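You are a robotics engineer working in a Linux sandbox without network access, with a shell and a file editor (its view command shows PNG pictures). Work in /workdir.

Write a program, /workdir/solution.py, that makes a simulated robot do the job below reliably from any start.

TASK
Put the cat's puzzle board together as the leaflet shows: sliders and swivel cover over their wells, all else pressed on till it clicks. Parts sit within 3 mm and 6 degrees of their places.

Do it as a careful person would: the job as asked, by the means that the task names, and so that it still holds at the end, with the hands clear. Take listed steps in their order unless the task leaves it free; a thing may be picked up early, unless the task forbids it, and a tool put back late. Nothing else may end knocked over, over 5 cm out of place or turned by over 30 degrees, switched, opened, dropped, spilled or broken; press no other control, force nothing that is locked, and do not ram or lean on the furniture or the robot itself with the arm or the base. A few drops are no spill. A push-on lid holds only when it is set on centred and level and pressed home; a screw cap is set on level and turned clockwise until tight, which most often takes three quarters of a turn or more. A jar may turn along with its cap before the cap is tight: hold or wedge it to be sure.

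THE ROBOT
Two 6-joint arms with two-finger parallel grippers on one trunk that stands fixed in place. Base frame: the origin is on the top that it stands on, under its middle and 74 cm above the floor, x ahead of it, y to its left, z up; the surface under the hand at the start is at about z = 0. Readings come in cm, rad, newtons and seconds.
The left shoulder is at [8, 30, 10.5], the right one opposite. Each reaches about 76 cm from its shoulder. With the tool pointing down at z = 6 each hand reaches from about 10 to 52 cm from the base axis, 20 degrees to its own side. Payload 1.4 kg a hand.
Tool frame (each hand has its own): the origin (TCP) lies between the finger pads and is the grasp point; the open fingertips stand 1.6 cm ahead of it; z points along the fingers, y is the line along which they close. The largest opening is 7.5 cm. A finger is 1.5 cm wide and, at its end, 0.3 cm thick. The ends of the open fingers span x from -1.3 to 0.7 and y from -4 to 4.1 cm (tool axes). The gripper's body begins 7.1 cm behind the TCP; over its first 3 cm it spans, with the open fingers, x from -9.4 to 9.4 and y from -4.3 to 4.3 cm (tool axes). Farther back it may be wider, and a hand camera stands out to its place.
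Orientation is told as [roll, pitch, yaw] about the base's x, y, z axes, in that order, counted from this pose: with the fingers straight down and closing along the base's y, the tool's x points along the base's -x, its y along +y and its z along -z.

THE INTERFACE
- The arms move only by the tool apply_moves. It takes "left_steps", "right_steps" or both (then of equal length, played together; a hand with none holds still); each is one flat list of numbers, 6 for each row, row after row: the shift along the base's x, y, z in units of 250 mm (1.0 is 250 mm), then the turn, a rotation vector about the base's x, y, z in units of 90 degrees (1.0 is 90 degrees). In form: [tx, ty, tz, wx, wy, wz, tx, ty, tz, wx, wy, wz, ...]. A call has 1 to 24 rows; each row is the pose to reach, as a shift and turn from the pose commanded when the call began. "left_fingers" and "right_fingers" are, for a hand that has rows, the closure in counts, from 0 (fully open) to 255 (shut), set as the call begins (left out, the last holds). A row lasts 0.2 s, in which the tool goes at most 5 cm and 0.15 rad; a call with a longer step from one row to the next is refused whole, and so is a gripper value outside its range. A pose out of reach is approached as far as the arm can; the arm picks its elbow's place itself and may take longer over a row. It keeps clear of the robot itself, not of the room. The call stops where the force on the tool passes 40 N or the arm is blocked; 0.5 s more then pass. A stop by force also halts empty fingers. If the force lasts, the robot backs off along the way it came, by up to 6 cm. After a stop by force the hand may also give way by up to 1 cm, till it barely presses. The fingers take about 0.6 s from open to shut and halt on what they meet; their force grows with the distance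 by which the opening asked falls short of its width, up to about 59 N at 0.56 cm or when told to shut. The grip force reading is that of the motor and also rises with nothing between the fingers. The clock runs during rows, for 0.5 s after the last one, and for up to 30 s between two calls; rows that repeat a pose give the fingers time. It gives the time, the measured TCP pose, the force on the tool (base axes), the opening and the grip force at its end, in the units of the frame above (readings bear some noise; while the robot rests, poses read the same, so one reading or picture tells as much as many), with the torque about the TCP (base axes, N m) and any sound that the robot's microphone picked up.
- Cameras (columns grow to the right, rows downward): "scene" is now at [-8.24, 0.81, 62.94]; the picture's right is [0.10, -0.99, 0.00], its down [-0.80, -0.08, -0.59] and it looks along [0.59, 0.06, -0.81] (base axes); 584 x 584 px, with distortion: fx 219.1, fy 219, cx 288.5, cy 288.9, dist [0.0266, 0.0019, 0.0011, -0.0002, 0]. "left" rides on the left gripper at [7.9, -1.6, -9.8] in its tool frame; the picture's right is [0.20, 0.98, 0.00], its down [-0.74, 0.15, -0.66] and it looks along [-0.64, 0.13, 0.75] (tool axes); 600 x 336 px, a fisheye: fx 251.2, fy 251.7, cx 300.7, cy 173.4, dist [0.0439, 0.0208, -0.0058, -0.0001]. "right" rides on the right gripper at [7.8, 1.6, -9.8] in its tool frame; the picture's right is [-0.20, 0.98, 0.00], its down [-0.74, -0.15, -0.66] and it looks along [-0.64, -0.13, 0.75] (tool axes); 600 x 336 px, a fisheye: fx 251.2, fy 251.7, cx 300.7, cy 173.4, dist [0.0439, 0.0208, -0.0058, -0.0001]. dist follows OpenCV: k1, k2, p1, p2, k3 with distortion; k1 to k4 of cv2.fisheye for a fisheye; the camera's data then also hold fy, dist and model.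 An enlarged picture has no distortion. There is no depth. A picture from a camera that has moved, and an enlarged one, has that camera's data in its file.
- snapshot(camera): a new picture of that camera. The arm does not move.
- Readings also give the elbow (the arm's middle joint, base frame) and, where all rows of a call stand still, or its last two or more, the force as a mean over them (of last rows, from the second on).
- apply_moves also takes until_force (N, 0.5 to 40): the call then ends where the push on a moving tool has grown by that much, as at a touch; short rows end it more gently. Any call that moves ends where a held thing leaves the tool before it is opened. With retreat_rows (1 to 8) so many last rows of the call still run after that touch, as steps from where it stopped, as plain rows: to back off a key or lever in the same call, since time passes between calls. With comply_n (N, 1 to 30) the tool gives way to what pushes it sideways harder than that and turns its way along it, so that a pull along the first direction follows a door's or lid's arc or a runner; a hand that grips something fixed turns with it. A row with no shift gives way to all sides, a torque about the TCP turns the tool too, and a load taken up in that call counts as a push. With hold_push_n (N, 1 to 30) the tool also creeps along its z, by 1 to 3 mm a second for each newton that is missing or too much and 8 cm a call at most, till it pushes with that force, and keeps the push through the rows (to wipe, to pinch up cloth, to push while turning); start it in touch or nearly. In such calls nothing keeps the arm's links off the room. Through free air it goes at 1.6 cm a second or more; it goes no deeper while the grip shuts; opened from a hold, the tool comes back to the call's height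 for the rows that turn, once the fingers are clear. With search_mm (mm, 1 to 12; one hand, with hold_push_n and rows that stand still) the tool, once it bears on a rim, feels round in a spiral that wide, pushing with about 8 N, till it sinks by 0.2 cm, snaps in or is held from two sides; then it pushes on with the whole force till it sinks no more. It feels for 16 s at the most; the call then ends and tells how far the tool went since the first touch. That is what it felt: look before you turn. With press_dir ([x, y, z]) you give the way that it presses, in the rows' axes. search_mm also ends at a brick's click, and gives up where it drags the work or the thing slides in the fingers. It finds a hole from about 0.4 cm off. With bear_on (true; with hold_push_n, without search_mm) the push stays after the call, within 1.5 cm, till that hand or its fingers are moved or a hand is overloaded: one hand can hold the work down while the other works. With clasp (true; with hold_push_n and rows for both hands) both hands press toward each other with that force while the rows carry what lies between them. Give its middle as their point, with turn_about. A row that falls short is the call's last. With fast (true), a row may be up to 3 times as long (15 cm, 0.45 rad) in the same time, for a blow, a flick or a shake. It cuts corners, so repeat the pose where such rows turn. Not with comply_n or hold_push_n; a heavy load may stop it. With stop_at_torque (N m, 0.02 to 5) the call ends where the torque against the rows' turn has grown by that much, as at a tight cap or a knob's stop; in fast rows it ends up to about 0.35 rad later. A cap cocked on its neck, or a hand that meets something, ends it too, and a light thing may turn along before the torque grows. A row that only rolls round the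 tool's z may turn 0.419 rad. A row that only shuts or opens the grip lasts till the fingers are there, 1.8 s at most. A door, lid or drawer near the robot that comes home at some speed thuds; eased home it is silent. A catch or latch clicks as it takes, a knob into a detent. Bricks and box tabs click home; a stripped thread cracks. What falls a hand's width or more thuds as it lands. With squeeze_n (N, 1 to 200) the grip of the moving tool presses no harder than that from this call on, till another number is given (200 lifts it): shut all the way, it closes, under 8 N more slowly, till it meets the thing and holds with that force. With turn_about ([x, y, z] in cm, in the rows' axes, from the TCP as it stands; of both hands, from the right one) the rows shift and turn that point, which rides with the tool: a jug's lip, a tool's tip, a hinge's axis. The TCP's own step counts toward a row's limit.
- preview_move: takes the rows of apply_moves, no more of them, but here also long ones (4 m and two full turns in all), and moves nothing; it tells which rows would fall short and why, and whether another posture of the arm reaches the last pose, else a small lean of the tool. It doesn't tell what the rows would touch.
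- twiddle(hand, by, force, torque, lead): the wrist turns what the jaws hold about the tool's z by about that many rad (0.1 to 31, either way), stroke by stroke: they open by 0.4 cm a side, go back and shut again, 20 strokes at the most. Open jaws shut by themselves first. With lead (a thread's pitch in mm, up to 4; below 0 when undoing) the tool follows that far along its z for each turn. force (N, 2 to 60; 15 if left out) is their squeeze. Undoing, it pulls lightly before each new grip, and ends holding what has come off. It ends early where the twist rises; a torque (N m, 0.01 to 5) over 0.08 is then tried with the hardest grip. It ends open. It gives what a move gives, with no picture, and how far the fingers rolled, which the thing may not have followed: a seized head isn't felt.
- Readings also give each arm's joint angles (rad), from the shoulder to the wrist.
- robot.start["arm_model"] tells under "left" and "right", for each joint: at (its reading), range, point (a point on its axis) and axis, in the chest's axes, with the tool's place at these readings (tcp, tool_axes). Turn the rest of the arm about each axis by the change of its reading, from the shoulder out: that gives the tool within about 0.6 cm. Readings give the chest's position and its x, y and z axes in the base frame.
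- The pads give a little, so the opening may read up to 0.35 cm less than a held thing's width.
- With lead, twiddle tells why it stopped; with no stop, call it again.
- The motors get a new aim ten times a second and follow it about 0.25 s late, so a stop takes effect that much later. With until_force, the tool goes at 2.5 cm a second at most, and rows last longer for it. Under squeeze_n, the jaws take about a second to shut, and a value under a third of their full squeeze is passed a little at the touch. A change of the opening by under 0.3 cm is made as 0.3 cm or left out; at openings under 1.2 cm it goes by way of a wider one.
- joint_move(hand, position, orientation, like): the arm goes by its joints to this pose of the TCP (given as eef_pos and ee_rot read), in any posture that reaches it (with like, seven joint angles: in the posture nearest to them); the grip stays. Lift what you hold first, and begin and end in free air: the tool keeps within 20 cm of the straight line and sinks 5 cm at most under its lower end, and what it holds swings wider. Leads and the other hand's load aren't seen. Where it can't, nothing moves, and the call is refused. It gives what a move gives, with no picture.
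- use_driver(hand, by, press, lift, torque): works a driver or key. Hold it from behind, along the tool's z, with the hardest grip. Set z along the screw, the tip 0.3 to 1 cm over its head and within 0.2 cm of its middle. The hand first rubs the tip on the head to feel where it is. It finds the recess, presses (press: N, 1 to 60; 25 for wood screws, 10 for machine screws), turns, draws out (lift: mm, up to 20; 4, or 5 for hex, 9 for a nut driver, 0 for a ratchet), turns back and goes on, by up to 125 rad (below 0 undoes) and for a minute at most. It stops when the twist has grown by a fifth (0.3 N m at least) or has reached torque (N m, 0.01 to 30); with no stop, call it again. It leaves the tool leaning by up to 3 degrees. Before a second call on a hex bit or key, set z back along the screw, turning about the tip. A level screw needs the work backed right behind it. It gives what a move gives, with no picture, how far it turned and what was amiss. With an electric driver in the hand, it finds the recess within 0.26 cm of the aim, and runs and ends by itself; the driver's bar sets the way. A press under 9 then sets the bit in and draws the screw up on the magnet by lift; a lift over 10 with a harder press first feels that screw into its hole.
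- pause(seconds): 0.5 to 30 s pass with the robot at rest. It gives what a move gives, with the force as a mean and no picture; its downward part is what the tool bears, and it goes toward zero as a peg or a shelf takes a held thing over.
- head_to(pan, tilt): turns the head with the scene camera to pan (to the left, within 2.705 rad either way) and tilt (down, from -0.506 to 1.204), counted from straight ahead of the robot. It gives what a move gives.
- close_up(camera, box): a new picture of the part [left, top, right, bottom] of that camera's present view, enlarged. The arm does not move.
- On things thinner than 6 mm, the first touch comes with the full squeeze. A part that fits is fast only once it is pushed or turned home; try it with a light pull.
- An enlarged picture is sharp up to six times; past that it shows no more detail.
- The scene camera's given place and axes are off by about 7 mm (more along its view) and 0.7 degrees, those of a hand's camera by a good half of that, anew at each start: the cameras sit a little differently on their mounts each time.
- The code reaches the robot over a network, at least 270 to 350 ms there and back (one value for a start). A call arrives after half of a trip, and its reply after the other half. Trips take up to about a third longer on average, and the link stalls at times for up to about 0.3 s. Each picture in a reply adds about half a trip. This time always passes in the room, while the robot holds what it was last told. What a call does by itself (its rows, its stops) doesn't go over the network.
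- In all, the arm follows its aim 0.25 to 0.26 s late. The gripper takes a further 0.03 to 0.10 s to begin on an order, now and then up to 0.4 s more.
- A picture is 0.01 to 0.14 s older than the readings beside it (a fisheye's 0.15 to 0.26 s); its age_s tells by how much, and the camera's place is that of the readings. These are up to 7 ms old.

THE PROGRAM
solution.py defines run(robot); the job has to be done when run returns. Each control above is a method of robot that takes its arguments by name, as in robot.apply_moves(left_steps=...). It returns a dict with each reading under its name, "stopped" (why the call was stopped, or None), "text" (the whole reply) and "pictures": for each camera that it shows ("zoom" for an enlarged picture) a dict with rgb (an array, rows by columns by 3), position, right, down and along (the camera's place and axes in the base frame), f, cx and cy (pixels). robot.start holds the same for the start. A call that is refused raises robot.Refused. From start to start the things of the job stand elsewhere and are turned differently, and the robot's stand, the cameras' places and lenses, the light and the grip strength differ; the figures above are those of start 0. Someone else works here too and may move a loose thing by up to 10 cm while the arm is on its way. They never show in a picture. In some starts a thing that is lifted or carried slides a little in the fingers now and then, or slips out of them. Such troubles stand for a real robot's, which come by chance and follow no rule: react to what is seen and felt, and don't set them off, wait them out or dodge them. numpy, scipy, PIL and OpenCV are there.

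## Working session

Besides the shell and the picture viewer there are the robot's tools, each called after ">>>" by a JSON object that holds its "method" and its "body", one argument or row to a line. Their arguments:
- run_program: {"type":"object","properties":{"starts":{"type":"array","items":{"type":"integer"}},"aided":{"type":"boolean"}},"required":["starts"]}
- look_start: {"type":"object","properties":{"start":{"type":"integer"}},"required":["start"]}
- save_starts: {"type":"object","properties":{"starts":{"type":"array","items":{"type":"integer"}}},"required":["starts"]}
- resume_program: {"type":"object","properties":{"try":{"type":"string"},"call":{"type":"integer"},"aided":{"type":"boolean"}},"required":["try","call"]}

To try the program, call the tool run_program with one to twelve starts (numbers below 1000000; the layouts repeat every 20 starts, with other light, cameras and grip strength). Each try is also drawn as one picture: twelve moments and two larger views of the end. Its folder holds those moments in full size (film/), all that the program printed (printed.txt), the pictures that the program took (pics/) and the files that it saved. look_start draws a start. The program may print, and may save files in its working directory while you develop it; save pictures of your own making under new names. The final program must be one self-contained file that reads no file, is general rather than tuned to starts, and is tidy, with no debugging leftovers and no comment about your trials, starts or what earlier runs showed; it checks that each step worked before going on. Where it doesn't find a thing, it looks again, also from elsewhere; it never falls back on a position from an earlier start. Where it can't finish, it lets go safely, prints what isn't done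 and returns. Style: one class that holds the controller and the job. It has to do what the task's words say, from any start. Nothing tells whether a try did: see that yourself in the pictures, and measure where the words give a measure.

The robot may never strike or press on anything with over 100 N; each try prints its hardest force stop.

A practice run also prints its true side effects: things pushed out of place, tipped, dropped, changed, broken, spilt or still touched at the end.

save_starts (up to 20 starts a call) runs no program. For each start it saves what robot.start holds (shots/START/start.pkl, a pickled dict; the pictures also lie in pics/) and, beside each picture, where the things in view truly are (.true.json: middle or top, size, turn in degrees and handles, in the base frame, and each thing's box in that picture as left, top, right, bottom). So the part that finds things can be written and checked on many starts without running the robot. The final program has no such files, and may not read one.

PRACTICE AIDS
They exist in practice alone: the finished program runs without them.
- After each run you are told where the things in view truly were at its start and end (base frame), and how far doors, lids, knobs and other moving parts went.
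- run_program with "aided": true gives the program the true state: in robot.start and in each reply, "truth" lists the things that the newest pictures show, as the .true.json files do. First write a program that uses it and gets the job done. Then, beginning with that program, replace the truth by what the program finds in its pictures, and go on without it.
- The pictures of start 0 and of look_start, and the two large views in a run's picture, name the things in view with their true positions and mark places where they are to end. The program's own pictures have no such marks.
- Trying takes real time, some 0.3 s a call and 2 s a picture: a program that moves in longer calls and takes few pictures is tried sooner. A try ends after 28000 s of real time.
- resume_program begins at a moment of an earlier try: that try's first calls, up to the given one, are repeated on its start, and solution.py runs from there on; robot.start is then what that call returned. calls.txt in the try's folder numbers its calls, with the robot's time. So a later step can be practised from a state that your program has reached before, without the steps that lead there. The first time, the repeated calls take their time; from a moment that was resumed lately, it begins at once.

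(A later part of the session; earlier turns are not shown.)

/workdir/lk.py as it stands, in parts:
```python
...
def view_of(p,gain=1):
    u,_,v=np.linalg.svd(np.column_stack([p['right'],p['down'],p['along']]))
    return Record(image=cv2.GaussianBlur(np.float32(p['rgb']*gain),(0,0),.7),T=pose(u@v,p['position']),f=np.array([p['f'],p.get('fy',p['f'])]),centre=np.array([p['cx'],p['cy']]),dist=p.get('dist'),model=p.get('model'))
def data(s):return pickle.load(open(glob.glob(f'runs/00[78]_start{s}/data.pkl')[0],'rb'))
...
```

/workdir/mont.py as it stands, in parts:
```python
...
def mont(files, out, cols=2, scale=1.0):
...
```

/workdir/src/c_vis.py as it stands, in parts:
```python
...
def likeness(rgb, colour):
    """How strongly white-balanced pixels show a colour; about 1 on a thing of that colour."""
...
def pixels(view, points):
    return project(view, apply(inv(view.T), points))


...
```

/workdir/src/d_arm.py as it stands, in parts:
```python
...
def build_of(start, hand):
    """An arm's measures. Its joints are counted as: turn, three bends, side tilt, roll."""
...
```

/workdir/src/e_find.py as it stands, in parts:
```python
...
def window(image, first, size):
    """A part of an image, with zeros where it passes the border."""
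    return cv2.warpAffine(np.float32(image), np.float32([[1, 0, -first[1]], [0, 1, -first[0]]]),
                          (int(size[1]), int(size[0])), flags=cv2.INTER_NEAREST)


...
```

```bash
cd /workdir; cat lab.py train.py; cat mont.py; cat e5.py
```

```text
# labels pixels of the survey views with truth-guided fits -> v/lab_scene.pkl
from sv import *
KINDS={'green slider':SLIDER,'red stop block':BLOCK,'yellow swivel cover':COVER,'black pin cap':CAP,'blue tunnel':TUNNEL,'purple peg':PEG,**{k.shape.colour+' treat pot':k for k in POTS}}
def armsolids(b,q):
    S=skeleton(b,q);out=[(solid([lathe([(4.6,0),(4.6,14)],b.foot[:2],12)]),np.eye(4),.5)]
    for p,r in zip(S,S[1:]):out.append((solid([lathe([(4.5,-3),(4.5,np.linalg.norm(r-p)+3)],n=8)]),pose(swing(Z,r-p),p),.5))
    return out
def draw(v,shape,T,im,val):
    uv=pixels(v,apply(T,shape.points))
    for sp in shape.pieces:cv2.fillConvexPoly(im,cv2.convexHull(np.int32(uv[sp]*8)),val,shift=3)
    return im
def labelled(v,items,hide,region):
    L=np.where(region,0,-1).astype(np.int16);n=np.ones((3,3),np.uint8);e=max(1,int(round(v.f[0]/np.linalg.norm(v.T[:3,3]-items[0][1][:3,3])*.09))) if items else 1
    for sh,T in hide:L[cv2.dilate(draw(v,sh,T,np.zeros(L.shape,np.uint8),1),n,iterations=4)>0]=-1
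    H=L<0
    for sh,T,ok in sorted(items,key=lambda i:-np.linalg.norm(apply(i[1],[i[0].middle])[0]-v.T[:3,3])):
        m=draw(v,sh,T,np.zeros(L.shape,np.uint8),1);L[cv2.dilate(m,n,iterations=e+1 if ok else 8)>0]=-1
        if ok:L[(cv2.erode(m,n,iterations=e)>0)&~H]=1+CL.index(sh.colour)
    return L
CL=['green','teal','blue','purple','red','orange','yellow','black']
if __name__=='__main__':
  S=[];ims=[];GT={}
  for s in range(20):
    V,out,TR=pickle.load(open(f'v/sv{s}.pkl','rb'));st=data(s)[0];TB=out[0][1];L=shift([-.5,0,0])@out[1][1]
    # the yaw left by the truth's rounding, from the boards
    A=np.array([o[1][:2,3]-TB[:2,3] for o in out[2:]]);E=np.array([min((t['centre'][:2]-o[1][:2,3] for t in TR if 'board' in t['name']),key=np.linalg.norm) for o in out[2:]])
    dy=(A[:,0]*E[:,1]-A[:,1]*E[:,0]).sum()/(A**2).sum()
    for v,h,sg in((V[2],'left',1),(V[3],'right',-1)):
        b=build_of(st,h);hide=[(LEAFLET,L,.3)]+armsolids(b,np.array([b.side*1.8,0.05,1.55,1.42,0,0]));items=[]
        for t in TR:
            if t['name'] not in KINDS or (t['centre'][1]-TB[1,3])*sg<0:continue
            k=KINDS[t['name']];c=TB[:3,3]+about(Z,-dy)@(t['centre']-TB[:3,3]);cand=[]
            for az in(range(0,360,15) if t['tilt']>2 else [0]):
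                R=turn(np.array([np.cos(az*DEG),np.sin(az*DEG),0])*t['tilt']*DEG)@about(Z,t['yaw']*DEG-dy);T=pose(R,c-R@k.shape.middle)
                e=trace(v,k.shape,T,hide,100)
                if len(e.P)<8:continue
                _,sc=find_edges(v,e,k.shape.colour,np.full(len(e.P),2.));cand.append((np.maximum(sc,0).mean(),T))
            best=None
            for _,T in sorted(cand,key=lambda c:-c[0])[:4]:
                r=fit(v,k.shape,T,spread([.1,.1,.05],[2,2,4]),hide,reach=.25,count=130)
                if best is None or r.match+r.creases>best.match+best.creases:best=r
            if best:items.append((k.shape,best.T,best.match>.3));GT.setdefault(s,[]).append((k.name,best.T))
        g=grid((10,60),sorted([TB[1,3],TB[1,3]+sg*50]),0,.25).reshape(-1,3);uv=np.int32(pixels(v,g));reg=np.zeros((584,584),np.uint8);uv=uv[(uv>=0).all(1)&(uv<584).all(1)];reg[uv[:,1],uv[:,0]]=1
        reg=cv2.dilate(reg,np.ones((7,7)))>0
        lab=labelled(v,items,[x[:2] for x in hide],reg)
        ring=cv2.dilate(np.uint8(lab>0),np.ones((25,25)))>0
        for c in range(9):
            for m in([lab==c] if c else [(lab==0)&ring,(lab==0)&ring,lab==0]):
                px=v.image[m]
                if len(px):S.append((c,px[np.random.randint(len(px),size=400)]))
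        ims.append(overlay(v,[i[:2] for i in items])[100:420,60:520])
  pickle.dump(S,open('v/lab_scene.pkl','wb'));pickle.dump(GT,open('v/GT.pkl','wb'));mont(ims[:16],'v/a.png',4,1.)
import pickle,glob,numpy as np
from scipy.optimize import minimize
from scipy.cluster.vq import kmeans2
rng=np.random.default_rng(0)
CL=['green','teal','blue','purple','red','orange','yellow','black'];K=[14,4,4,4,4,3,4,5,3]
S=sum([pickle.load(open(f,'rb')) for f in glob.glob('v/lab_*.pkl')],[])
Xs=[];ys=[]
for c,p in S:
    for rep in range(2):
        q=p[rng.integers(len(p),size=60)];Xs.append(np.clip(q*np.exp(rng.normal(0,.12)+rng.normal(0,.025,3)),0,255));ys+=[c]*len(q)
X=np.vstack(Xs);y=np.array(ys)
if len(y)>120000:k=rng.choice(len(y),120000,replace=False);X,y=X[k],y[k]
def tint(rgb):
    l=np.log(rgb+8.);return np.stack([9*(l[...,0]-l[...,1]),6*(l[...,2]-l[...,1]),3*l.mean(-1)],-1)
def untint(F):
    a,b,m=F[:,0]/9,F[:,1]/6,F[:,2]/3;g=m-(a+b)/3;return np.exp(np.c_[g+a,g,g+b])-8
F=tint(X);cls=np.repeat(range(9),K);cnt=np.bincount(y);w=(np.r_[5.,np.ones(8)]/cnt)[y];w/=w.sum();print(cnt)
M0=np.vstack([kmeans2(F[y==c][:8000],K[c],minit='++',seed=1)[0] for c in range(9)]);own=cls[None]==y[:,None]
def loss(m):
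    M=m.reshape(-1,3);D=2*F@M.T-(M**2).sum(1);D-=D.max(1,keepdims=True);P=np.exp(D);P/=P.sum(1,keepdims=True);p=(P*own).sum(1)
    L=-(w*np.log(p+.01)).sum()+2e-4*((M-M0)**2).sum();G=-(w/(p+.01))[:,None]*P*(own-p[:,None])
    loss.P=P;return L,(2*(G.T@F-G.sum(0)[:,None]*M)+4e-4*(M-M0)).ravel()
r=minimize(loss,M0.ravel(),jac=True,method='L-BFGS-B',options=dict(maxiter=120));M=r.x.reshape(-1,3)
Pc=np.stack([loss.P[:,cls==c].sum(1) for c in range(9)],1);print(r.fun)
print(np.array([[(Pc[y==c,d]>.5).mean()*100 for d in range(9)] for c in range(9)]).round().astype(int))
R=np.maximum(untint(M),-6).round().astype(int)
txt='PALETTE = {\n'
for c in list(range(1,9))+[0]:
    it=[str(tuple(int(a) for a in p)) for p in sorted(R[cls==c].tolist(),key=sum)];nm=(['other']+CL)[c]
    txt+='    "%s": ['%nm+(',\n'+' '*14).join(', '.join(it[i:i+6]) for i in range(0,len(it),6))+'],\n'
txt+='}\n';print(txt)
s=open('src/c_vis.py').read();a=s.index('PALETTE = {');b=s.index('\n}\n',a)+3;open('src/c_vis.py','w').write(s[:a]+txt+s[b:])
import sys, cv2, numpy as np
def mont(files, out, cols=2, scale=1.0):
    ims=[cv2.imread(f) if isinstance(f,str) else f for f in files]
    ims=[cv2.resize(i,None,fx=scale,fy=scale,interpolation=cv2.INTER_CUBIC if scale>1 else cv2.INTER_AREA) if scale!=1 else i for i in ims]
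    h=max(i.shape[0] for i in ims); w=max(i.shape[1] for i in ims)
    rows=(len(ims)+cols-1)//cols
    M=np.zeros((rows*h,cols*w,3),np.uint8)
    for k,i in enumerate(ims):
        M[(k//cols)*h:(k//cols)*h+i.shape[0],(k%cols)*w:(k%cols)*w+i.shape[1]]=i
    cv2.imwrite(out,M)
if __name__=='__main__':
    mont(sys.argv[4:],sys.argv[1],int(sys.argv[2]),float(sys.argv[3]))

import pickle
def read(r,h):return pose(Rotation.from_euler('xyz',r[h+'_ee_rot']).as_matrix()@DOWN,r[h+'_eef_pos'])
def run(robot):
    r=robot.start;B={h:build_of(r,h) for h in('left','right')};kw={}
    for h,b in B.items():
        T0=read(r,h);q0=inverse(b,T0);q1=np.array([b.side*1.8,0.05,1.55,1.42,0,0])
        t=np.linspace(0,1,19)[1:,None];tw=twist_to(T0,forward(b,q0+(q1-q0)*t))
        kw[h+'_steps']=(tw/[25,25,25,np.pi/2,np.pi/2,np.pi/2]).ravel().tolist()
    r=robot.apply_moves(**kw)
    out=[robot.snapshot(camera='scene')]
    c=out[0]['pictures']['scene']
    def box(y0,y1,x0=9,x1=60):
        d=np.array([[x,y,z] for x in(x0,x1) for y in(y0,y1) for z in(0,5)])-c['position']
        uv=np.c_[c['cx']+c['f']*(d@c['right'])/(d@c['along']),c['cy']+c['f']*(d@c['down'])/(d@c['along'])]
        uv=np.clip(uv,0,584);h=np.ptp(uv,axis=0).max()/2;m=np.clip((uv.min(0)+uv.max(0))/2,h,584-h)
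        return [int(x) for x in np.r_[m-h,m+h]]
    for y in((-26,30),(8,60),(-58,-6)):
        out.append(robot.close_up(camera='scene',box=box(*y)))
    for h in B:out.append(robot.snapshot(camera=h))
    pickle.dump((dict(robot.start),r,out),open('data.pkl','wb'))
```

View /workdir/start0/pics/000_scene.png

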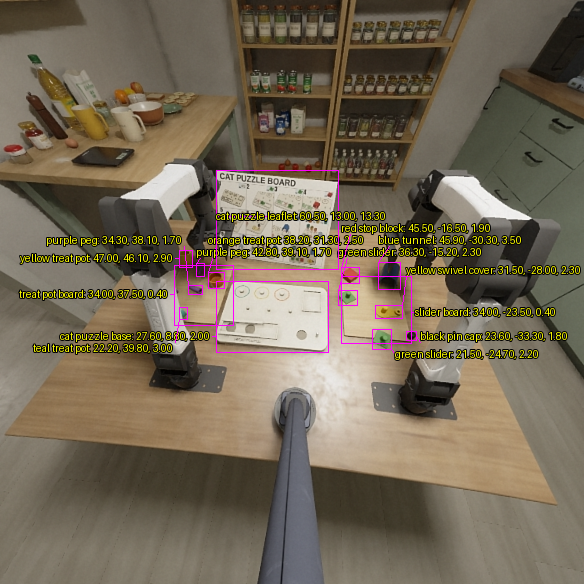

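```bash
cd /workdir; export OMP_NUM_THREADS=1; python3 - <<'E'
from lk import *
for g in (10,20,40,60,80,100,130,160,200,240,255):
    px=np.array([[g,g,g]],float)
    print(g,{c:round(float(likeness(px,c)[0]),2) for c in PALETTE if likeness(px,c)[0]>.05})
E
timeout 550 python3 sv2.py
```

```text
10 {'blue': 0.37, 'black': 0.09, 'other': 0.55}
20 {'blue': 0.67, 'black': 0.25, 'other': 0.08}
40 {'blue': 0.49, 'black': 0.5}
60 {'blue': 0.11, 'black': 0.89}
80 {'blue': 0.06, 'black': 0.94}
100 {'blue': 0.12, 'black': 0.86}
130 {'blue': 0.16, 'black': 0.4, 'other': 0.43}
160 {'other': 0.93}
200 {'other': 1.0}
240 {'other': 1.0}
255 {'other': 1.0}
0 yellow pot [-0.47 -0.39  0.33] tilt 14/20 yaw 0 m0.65 sh1.00 cov0.86 sc0.91 2nd 0.00
0 slider [ 0.3  -0.08  0.09] tilt 8/17 yaw -0 m0.97 sh1.00 cov0.87 sc1.34 2nd 0.00
0 pin cap [-18.46  12.47  -0.81] tilt 92/0 yaw 0 m0.35 sh1.00 cov0.62 sc0.53 2nd 0.25
time 1.9
1 teal pot none
1 orange pot [-0.36 -0.27  0.53] tilt 87/19 yaw 0 m0.69 sh1.00 cov0.89 sc0.96 2nd 0.00
1 peg [-0.02 -0.24 -0.  ] tilt 90/94 yaw 0 m0.55 sh1.00 cov0.91 sc0.81 2nd 0.00
1 peg [0.24 0.03 0.15] tilt 89/94 yaw 0 m0.67 sh1.00 cov0.82 sc0.90 2nd 0.00
2 stop block [ 0.08 -0.07 -0.02] tilt 7/0 yaw 2 m0.95 sh1.00 cov0.81 sc1.36 2nd 0.00
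2 pin cap [-0.05  0.04  0.09] tilt 10/0 yaw 0 m1.00 sh1.00 cov0.75 sc1.24 2nd 0.57
3 peg [ 0.02 -0.05  0.13] tilt 99/94 yaw 0 m0.67 sh1.00 cov0.86 sc0.92 2nd 0.00
3 pin cap [  8.37 -18.78   0.63] tilt 91/134 yaw 0 m0.67 sh0.72 cov0.30 sc0.76 2nd 0.73
4 pin cap none
4 orange pot [-1.11 -1.05  1.  ] tilt 72/18 yaw 0 m0.67 sh1.00 cov0.86 sc0.89 2nd 0.00
4 peg [ 0.07 -0.1   0.12] tilt 89/94 yaw 0 m0.65 sh1.00 cov0.82 sc0.88 2nd 0.00
4 tunnel [-0.04  0.07  0.11] tilt 3/0 yaw -1 m0.55 sh1.00 cov0.67 sc0.79 2nd 0.00
5 peg [-0.18 -0.04  0.19] tilt 86/94 yaw 0 m0.76 sh1.00 cov0.91 sc1.02 2nd 0.00
5 peg [ 0.09 -0.09  1.25] tilt 4/79 yaw 0 m0.75 sh1.00 cov0.74 sc1.00 2nd 0.00
5 pin cap [ 5.24 -7.8   0.02] tilt 91/0 yaw 0 m0.39 sh0.67 cov0.78 sc0.62 2nd 0.54
time 1.9
6 yellow pot [-0.14  0.05  0.11] tilt 17/17 yaw 0 m0.68 sh1.00 cov0.82 sc1.03 2nd 0.00
6 peg [ 0.23  0.2  -0.04] tilt 95/94 yaw 0 m0.67 sh1.00 cov0.81 sc0.91 2nd 0.00
6 peg [ 0.09  0.13 -0.15] tilt 95/94 yaw 0 m0.55 sh1.00 cov0.82 sc0.79 2nd 0.00
6 peg [ 0.02 -0.09  0.21] tilt 87/94 yaw 0 m0.65 sh1.00 cov0.91 sc0.91 2nd 0.00
6 pin cap [-0.03  0.05  0.11] tilt 99/90 yaw 0 m0.90 sh1.00 cov0.66 sc1.08 2nd 0.33
7 peg [0.04 0.03 0.07] tilt 96/94 yaw 0 m0.67 sh1.00 cov0.82 sc0.92 2nd 0.00
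7 peg [-0.04  0.18 -0.05] tilt 95/94 yaw 0 m0.66 sh0.76 cov0.76 sc0.88 2nd 0.00
7 tunnel [-0.19  0.09  0.13] tilt 2/0 yaw 1 m0.60 sh1.00 cov0.82 sc0.88 2nd 0.00
7 pin cap [-21.29   6.13  -0.64] tilt 80/0 yaw 0 m0.38 sh1.00 cov0.63 sc0.54 2nd 0.43
8 pin cap [-0.29  0.11  0.14] tilt 15/0 yaw 0 m1.00 sh1.00 cov0.71 sc1.22 2nd 0.65
9 peg [0.08 0.   0.08] tilt 98/94 yaw 0 m0.67 sh1.00 cov0.84 sc0.91 2nd 0.00
9 pin cap [ 28.96 -29.9    0.02] tilt 93/90 yaw 0 m0.18 sh1.00 cov0.68 sc0.38 2nd 0.30
10 yellow pot [0.08 0.05 0.05] tilt 2/0 yaw 0 m0.69 sh1.00 cov0.94 sc1.13 2nd 0.00
10 orange pot [-0.33 -0.34  0.8 ] tilt 108/20 yaw 0 m0.59 sh1.00 cov0.90 sc0.80 2nd 0.00
10 peg [ 0.36  0.11 -0.19] tilt 96/94 yaw 0 m0.65 sh1.00 cov0.89 sc0.91 2nd 0.00
10 pin cap [-0.17  0.13  0.13] tilt 13/0 yaw 0 m1.00 sh1.00 cov0.61 sc1.19 2nd 0.52
time 2.0
11 orange pot [-0.73 -0.29  0.7 ] tilt 86/20 yaw 0 m0.68 sh1.00 cov0.89 sc0.95 2nd 0.00
11 peg [0.1  0.07 0.1 ] tilt 73/77 yaw 0 m0.62 sh1.00 cov0.63 sc0.75 2nd 0.00
11 peg [0.1  0.62 0.  ] tilt 92/93 yaw 0 m0.67 sh0.53 cov0.47 sc0.80 2nd 0.00
11 pin cap [21.18 -7.02 -0.13] tilt 94/0 yaw 0 m0.33 sh0.79 cov0.72 sc0.54 2nd 0.53
12 peg [-0.35 -0.05  0.54] tilt 80/95 yaw 0 m0.84 sh1.00 cov0.84 sc1.06 2nd 0.00
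12 peg [ 0.04  0.13 -0.02] tilt 97/94 yaw 0 m0.69 sh1.00 cov0.92 sc0.96 2nd 0.00
12 tunnel [-0.77  0.51  0.64] tilt 16/9 yaw -2 m0.99 sh1.00 cov0.95 sc1.27 2nd 0.00
12 pin cap [-20.32  11.97  -0.81] tilt 2/0 yaw 0 m0.12 sh1.00 cov0.63 sc0.35 2nd 0.33
13 yellow pot [-0.06 -0.07  0.01] tilt 19/18 yaw 0 m0.66 sh1.00 cov0.73 sc0.91 2nd 0.00
13 tunnel [ 0.16 -0.19 -0.14] tilt 4/0 yaw 1 m0.52 sh1.00 cov0.66 sc0.75 2nd 0.00
13 swivel cover [-1.    1.73  0.13] tilt 125/0 yaw 1 m0.31 sh1.00 cov0.30 sc0.48 2nd 0.43
13 pin cap [21.66  5.24  0.85] tilt 98/90 yaw 0 m0.38 sh0.84 cov0.57 sc0.54 2nd 0.00
14 peg [-0.07  0.02  0.22] tilt 84/94 yaw 0 m0.70 sh1.00 cov0.92 sc0.95 2nd 0.00
14 peg [-0.06 -0.18 -0.  ] tilt 90/94 yaw 0 m0.52 sh1.00 cov0.90 sc0.78 2nd 0.00
14 tunnel [ 0.39 -0.25 -0.48] tilt 9/9 yaw 0 m0.99 sh1.00 cov0.94 sc1.28 2nd 0.00
14 pin cap [-0.23  0.18  0.18] tilt 17/0 yaw 0 m1.00 sh1.00 cov0.63 sc1.18 2nd 0.55
15 peg [-0.07 -0.64  0.29] tilt 83/94 yaw 0 m0.68 sh1.00 cov0.73 sc0.87 2nd 0.00
15 tunnel [ 0.32 -0.29 -0.47] tilt 9/9 yaw -0 m0.97 sh1.00 cov0.95 sc1.28 2nd 0.00
15 pin cap [-0.31  0.11  0.17] tilt 17/0 yaw 0 m1.00 sh1.00 cov0.65 sc1.19 2nd 0.52
time 2.0
16 peg [-1.2  -0.94  1.82] tilt 8/94 yaw 0 m0.84 sh1.00 cov0.91 sc1.14 2nd 0.00
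16 pin cap [-0.93  0.75  0.94] tilt 163/90 yaw 0 m0.84 sh1.00 cov0.64 sc0.98 2nd 0.00
17 pin cap [-0.15  0.06  0.12] tilt 13/0 yaw 0 m1.00 sh1.00 cov0.74 sc1.23 2nd 0.52
18 orange pot [-0.63 -0.12  0.56] tilt 81/15 yaw 0 m0.74 sh1.00 cov0.86 sc0.97 2nd 0.00
18 peg [ 1.98 -0.09  1.98] tilt 14/111 yaw 0 m0.65 sh1.00 cov0.65 sc0.85 2nd 0.00
18 peg [-1.3  -0.81  1.79] tilt 6/94 yaw 0 m0.93 sh1.00 cov0.84 sc1.21 2nd 0.00
18 peg [ 0.08  0.11 -0.06] tilt 110/111 yaw 0 m0.62 sh1.00 cov0.65 sc0.78 2nd 0.00
18 pin cap [14.51 -7.3   0.17] tilt 80/0 yaw 0 m0.57 sh0.60 cov0.65 sc0.73 2nd 0.29
19 peg [ 0.22  0.08 -0.06] tilt 94/95 yaw 0 m0.62 sh1.00 cov0.86 sc0.87 2nd 0.00
19 pin cap [-0.08  0.04  0.13] tilt 14/0 yaw 0 m1.00 sh1.00 cov0.64 sc1.20 2nd 0.53
[ 0.01 -0.02  0.03  0.57  0.86  1.23] [0.09 0.06 0.08 1.11 0.86 1.23] [ 0.35  0.26  0.23 11.41  1.    1.64]
```

```bash
cd /workdir; export OMP_NUM_THREADS=1; df -h /workdir | tail -1; ls runs/008_start12 runs/008_start12/pics; cat runs/008_start12/calls.txt | cut -c1-200; python3 - <<'E'
from lk import *
np.set_printoptions(precision=2,suppress=True,linewidth=170)
d=data(0)
print([k for k in d[2][1]]); print(d[1]['text'][:900]); print({k:v for k,v in d[2][4]['pictures']['left'].items() if k!='rgb'})
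for h in('left','right'):
    b=build_of(d[0],h);print(b)
v=view_of(d[2][0]['pictures']['scene'])
for p in ([0,0,0],[0,0,20],[0,0,40],[5,0,0],[0,5,0],[-2,0,0]):print(p,pixels(v,np.array([p],float)))
E
```

```text
/dev/vda        252G  2.3G   79G   3% /
runs/008_start12:
calls.txt
data.pkl
film
film.png
pics
printed.txt
solution.py

runs/008_start12/pics:
000_left.json
000_left.png
000_right.json
000_right.png
000_scene.json
000_scene.png
002_scene.json
002_scene.png
003_zoom.json
003_zoom.png
004_zoom.json
004_zoom.png
005_zoom.json
005_zoom.png
006_left.json
006_left.png
007_right.json
007_right.png
1 4.3 s apply_moves
2 4.6 s snapshot
3 5.1 s close_up
4 5.5 s close_up
5 6.0 s close_up
6 6.5 s snapshot
7 7.0 s snapshot
['stopped', 'text', '2.73 times; it has an f, cx and cy of its own', 'truth', 'pictures']
t: 4.3
left_eef_pos: [0.24, 55.8, 17.8]
left_ee_rot: [0.002, -0.119, 1.798]
left_force: [0.2, -0.4, -0.7]
left_moment: [0.0, -0.03, 0.03]
left_gripper_width: 7.5
left_grasp_force: 0.1
left_joint angles: [-1.791, 0.049, 0.0, 1.55, 1.424, 1.573, 0.007]
left_elbow: [5.29, 33.21, 36.92]
right_eef_pos: [-0.02, -55.8, 17.73]
right_ee_rot: [-0.002, -0.122, -1.799]
right_force: [-0.5, -2.1, 1.5]
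right_moment: [0.07, -0.01, -0.03]
right_gripper_width: 7.5
right_grasp_force: 0.0
right_joint angles: [-1.799, 0.047, 0.0, 1.555, 1.417, 1.573, 0.0]
right_elbow: [5.29, -33.21, 36.9]
left joints allow a turn about the tool's z of: [2.094, -2.094]
right joints allow a turn about the tool's z of: [2.094, -2.094]
chest position: [0.01, 0.0, 10.5]
chest axes: [[1.0, 0.0, 0.0], [0.0, 1.0, 0.0], [0.0, 0.0, 1.0]]
head pan, tilt: [0.105, 0.941]
{'position': array([ 3.85, 47.41, 26.64]), 'right': array([-0.91, -0.42, -0.02]), 'down': array([-0.3 ,  0.6 ,  0.74]), 'along': array([-0.29,  0.68, -0.67]), 'f': 251.2, 'cx': 300.7, 'cy': 173.4, 'fy': 251.7, 'dist': array([ 0.04,  0.02, -0.01, -0.  ]), 'model': 'fisheye', 'age_s': 0.179}
namespace(foot=array([ 6.01, 30.  ,  0.  ]), limits=array([[-3.02,  2.58],
       [-1.54,  2.06],
       [ 0.03,  3.05],
       [-1.54,  1.54],
       [-1.54,  1.54],
       [-2.06,  2.06]]), side=np.float64(1.0), shoulder=(np.float64(2.000024999843752), np.float64(10.5)), upper=np.float64(26.401443142373868), fore=np.float64(25.22614913140727), drop=np.float64(7.403459868856978), crook=np.float64(-0.24056100998524865), tool=array([ 4.39, -0.  , 16.63]))
namespace(foot=array([  6.01, -30.  ,   0.  ]), limits=array([[-2.58,  3.02],
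       [-1.54,  2.06],
       [ 0.03,  3.05],
       [-1.54,  1.54],
       [-1.54,  1.54],
       [-2.06,  2.06]]), side=np.float64(-1.0), shoulder=(np.float64(2.000024999843752), np.float64(10.5)), upper=np.float64(26.401460186891182), fore=np.float64(25.221962651625663), drop=np.float64(7.404352127926082), crook=np.float64(-0.24055531676708442), tool=array([ 4.4 ,  0.  , 16.62]))
[0, 0, 0] [[295.09 410.1 ]]
[0, 0, 20] [[297.78 393.53]]
[0, 0, 40] [[304.16 354.37]]
[5, 0, 0] [[296.71 388.57]]
[0, 5, 0] [[275.41 407.75]]
[-2, 0, 0] [[294.4  419.41]]
```

```bash
cd /workdir; export OMP_NUM_THREADS=1; cat > t5.py <<'E'
from sv import *
GT=pickle.load(open('v/GT.pkl','rb'));ims=[]
for s in (0,3,4,5,7,9,11,12,13,18):
    V,out,TR=pickle.load(open(f'v/sv{s}.pkl','rb'));v=V[3]
    t=[t for t in TR if 'cap' in t['name']][0];uv=pixels(v,np.array([t['centre']]))[0].astype(int)
    im=window(v.image,uv[::-1]-50,(100,100));l=likeness(im,'black')
    ims.append(np.uint8(np.clip(np.hstack([im[...,::-1],np.dstack([l*255]*3)]),0,255)))
mont(ims,'v/a.png',4,1.6)
E
python3 t5.py
```

```text
(no output)
```

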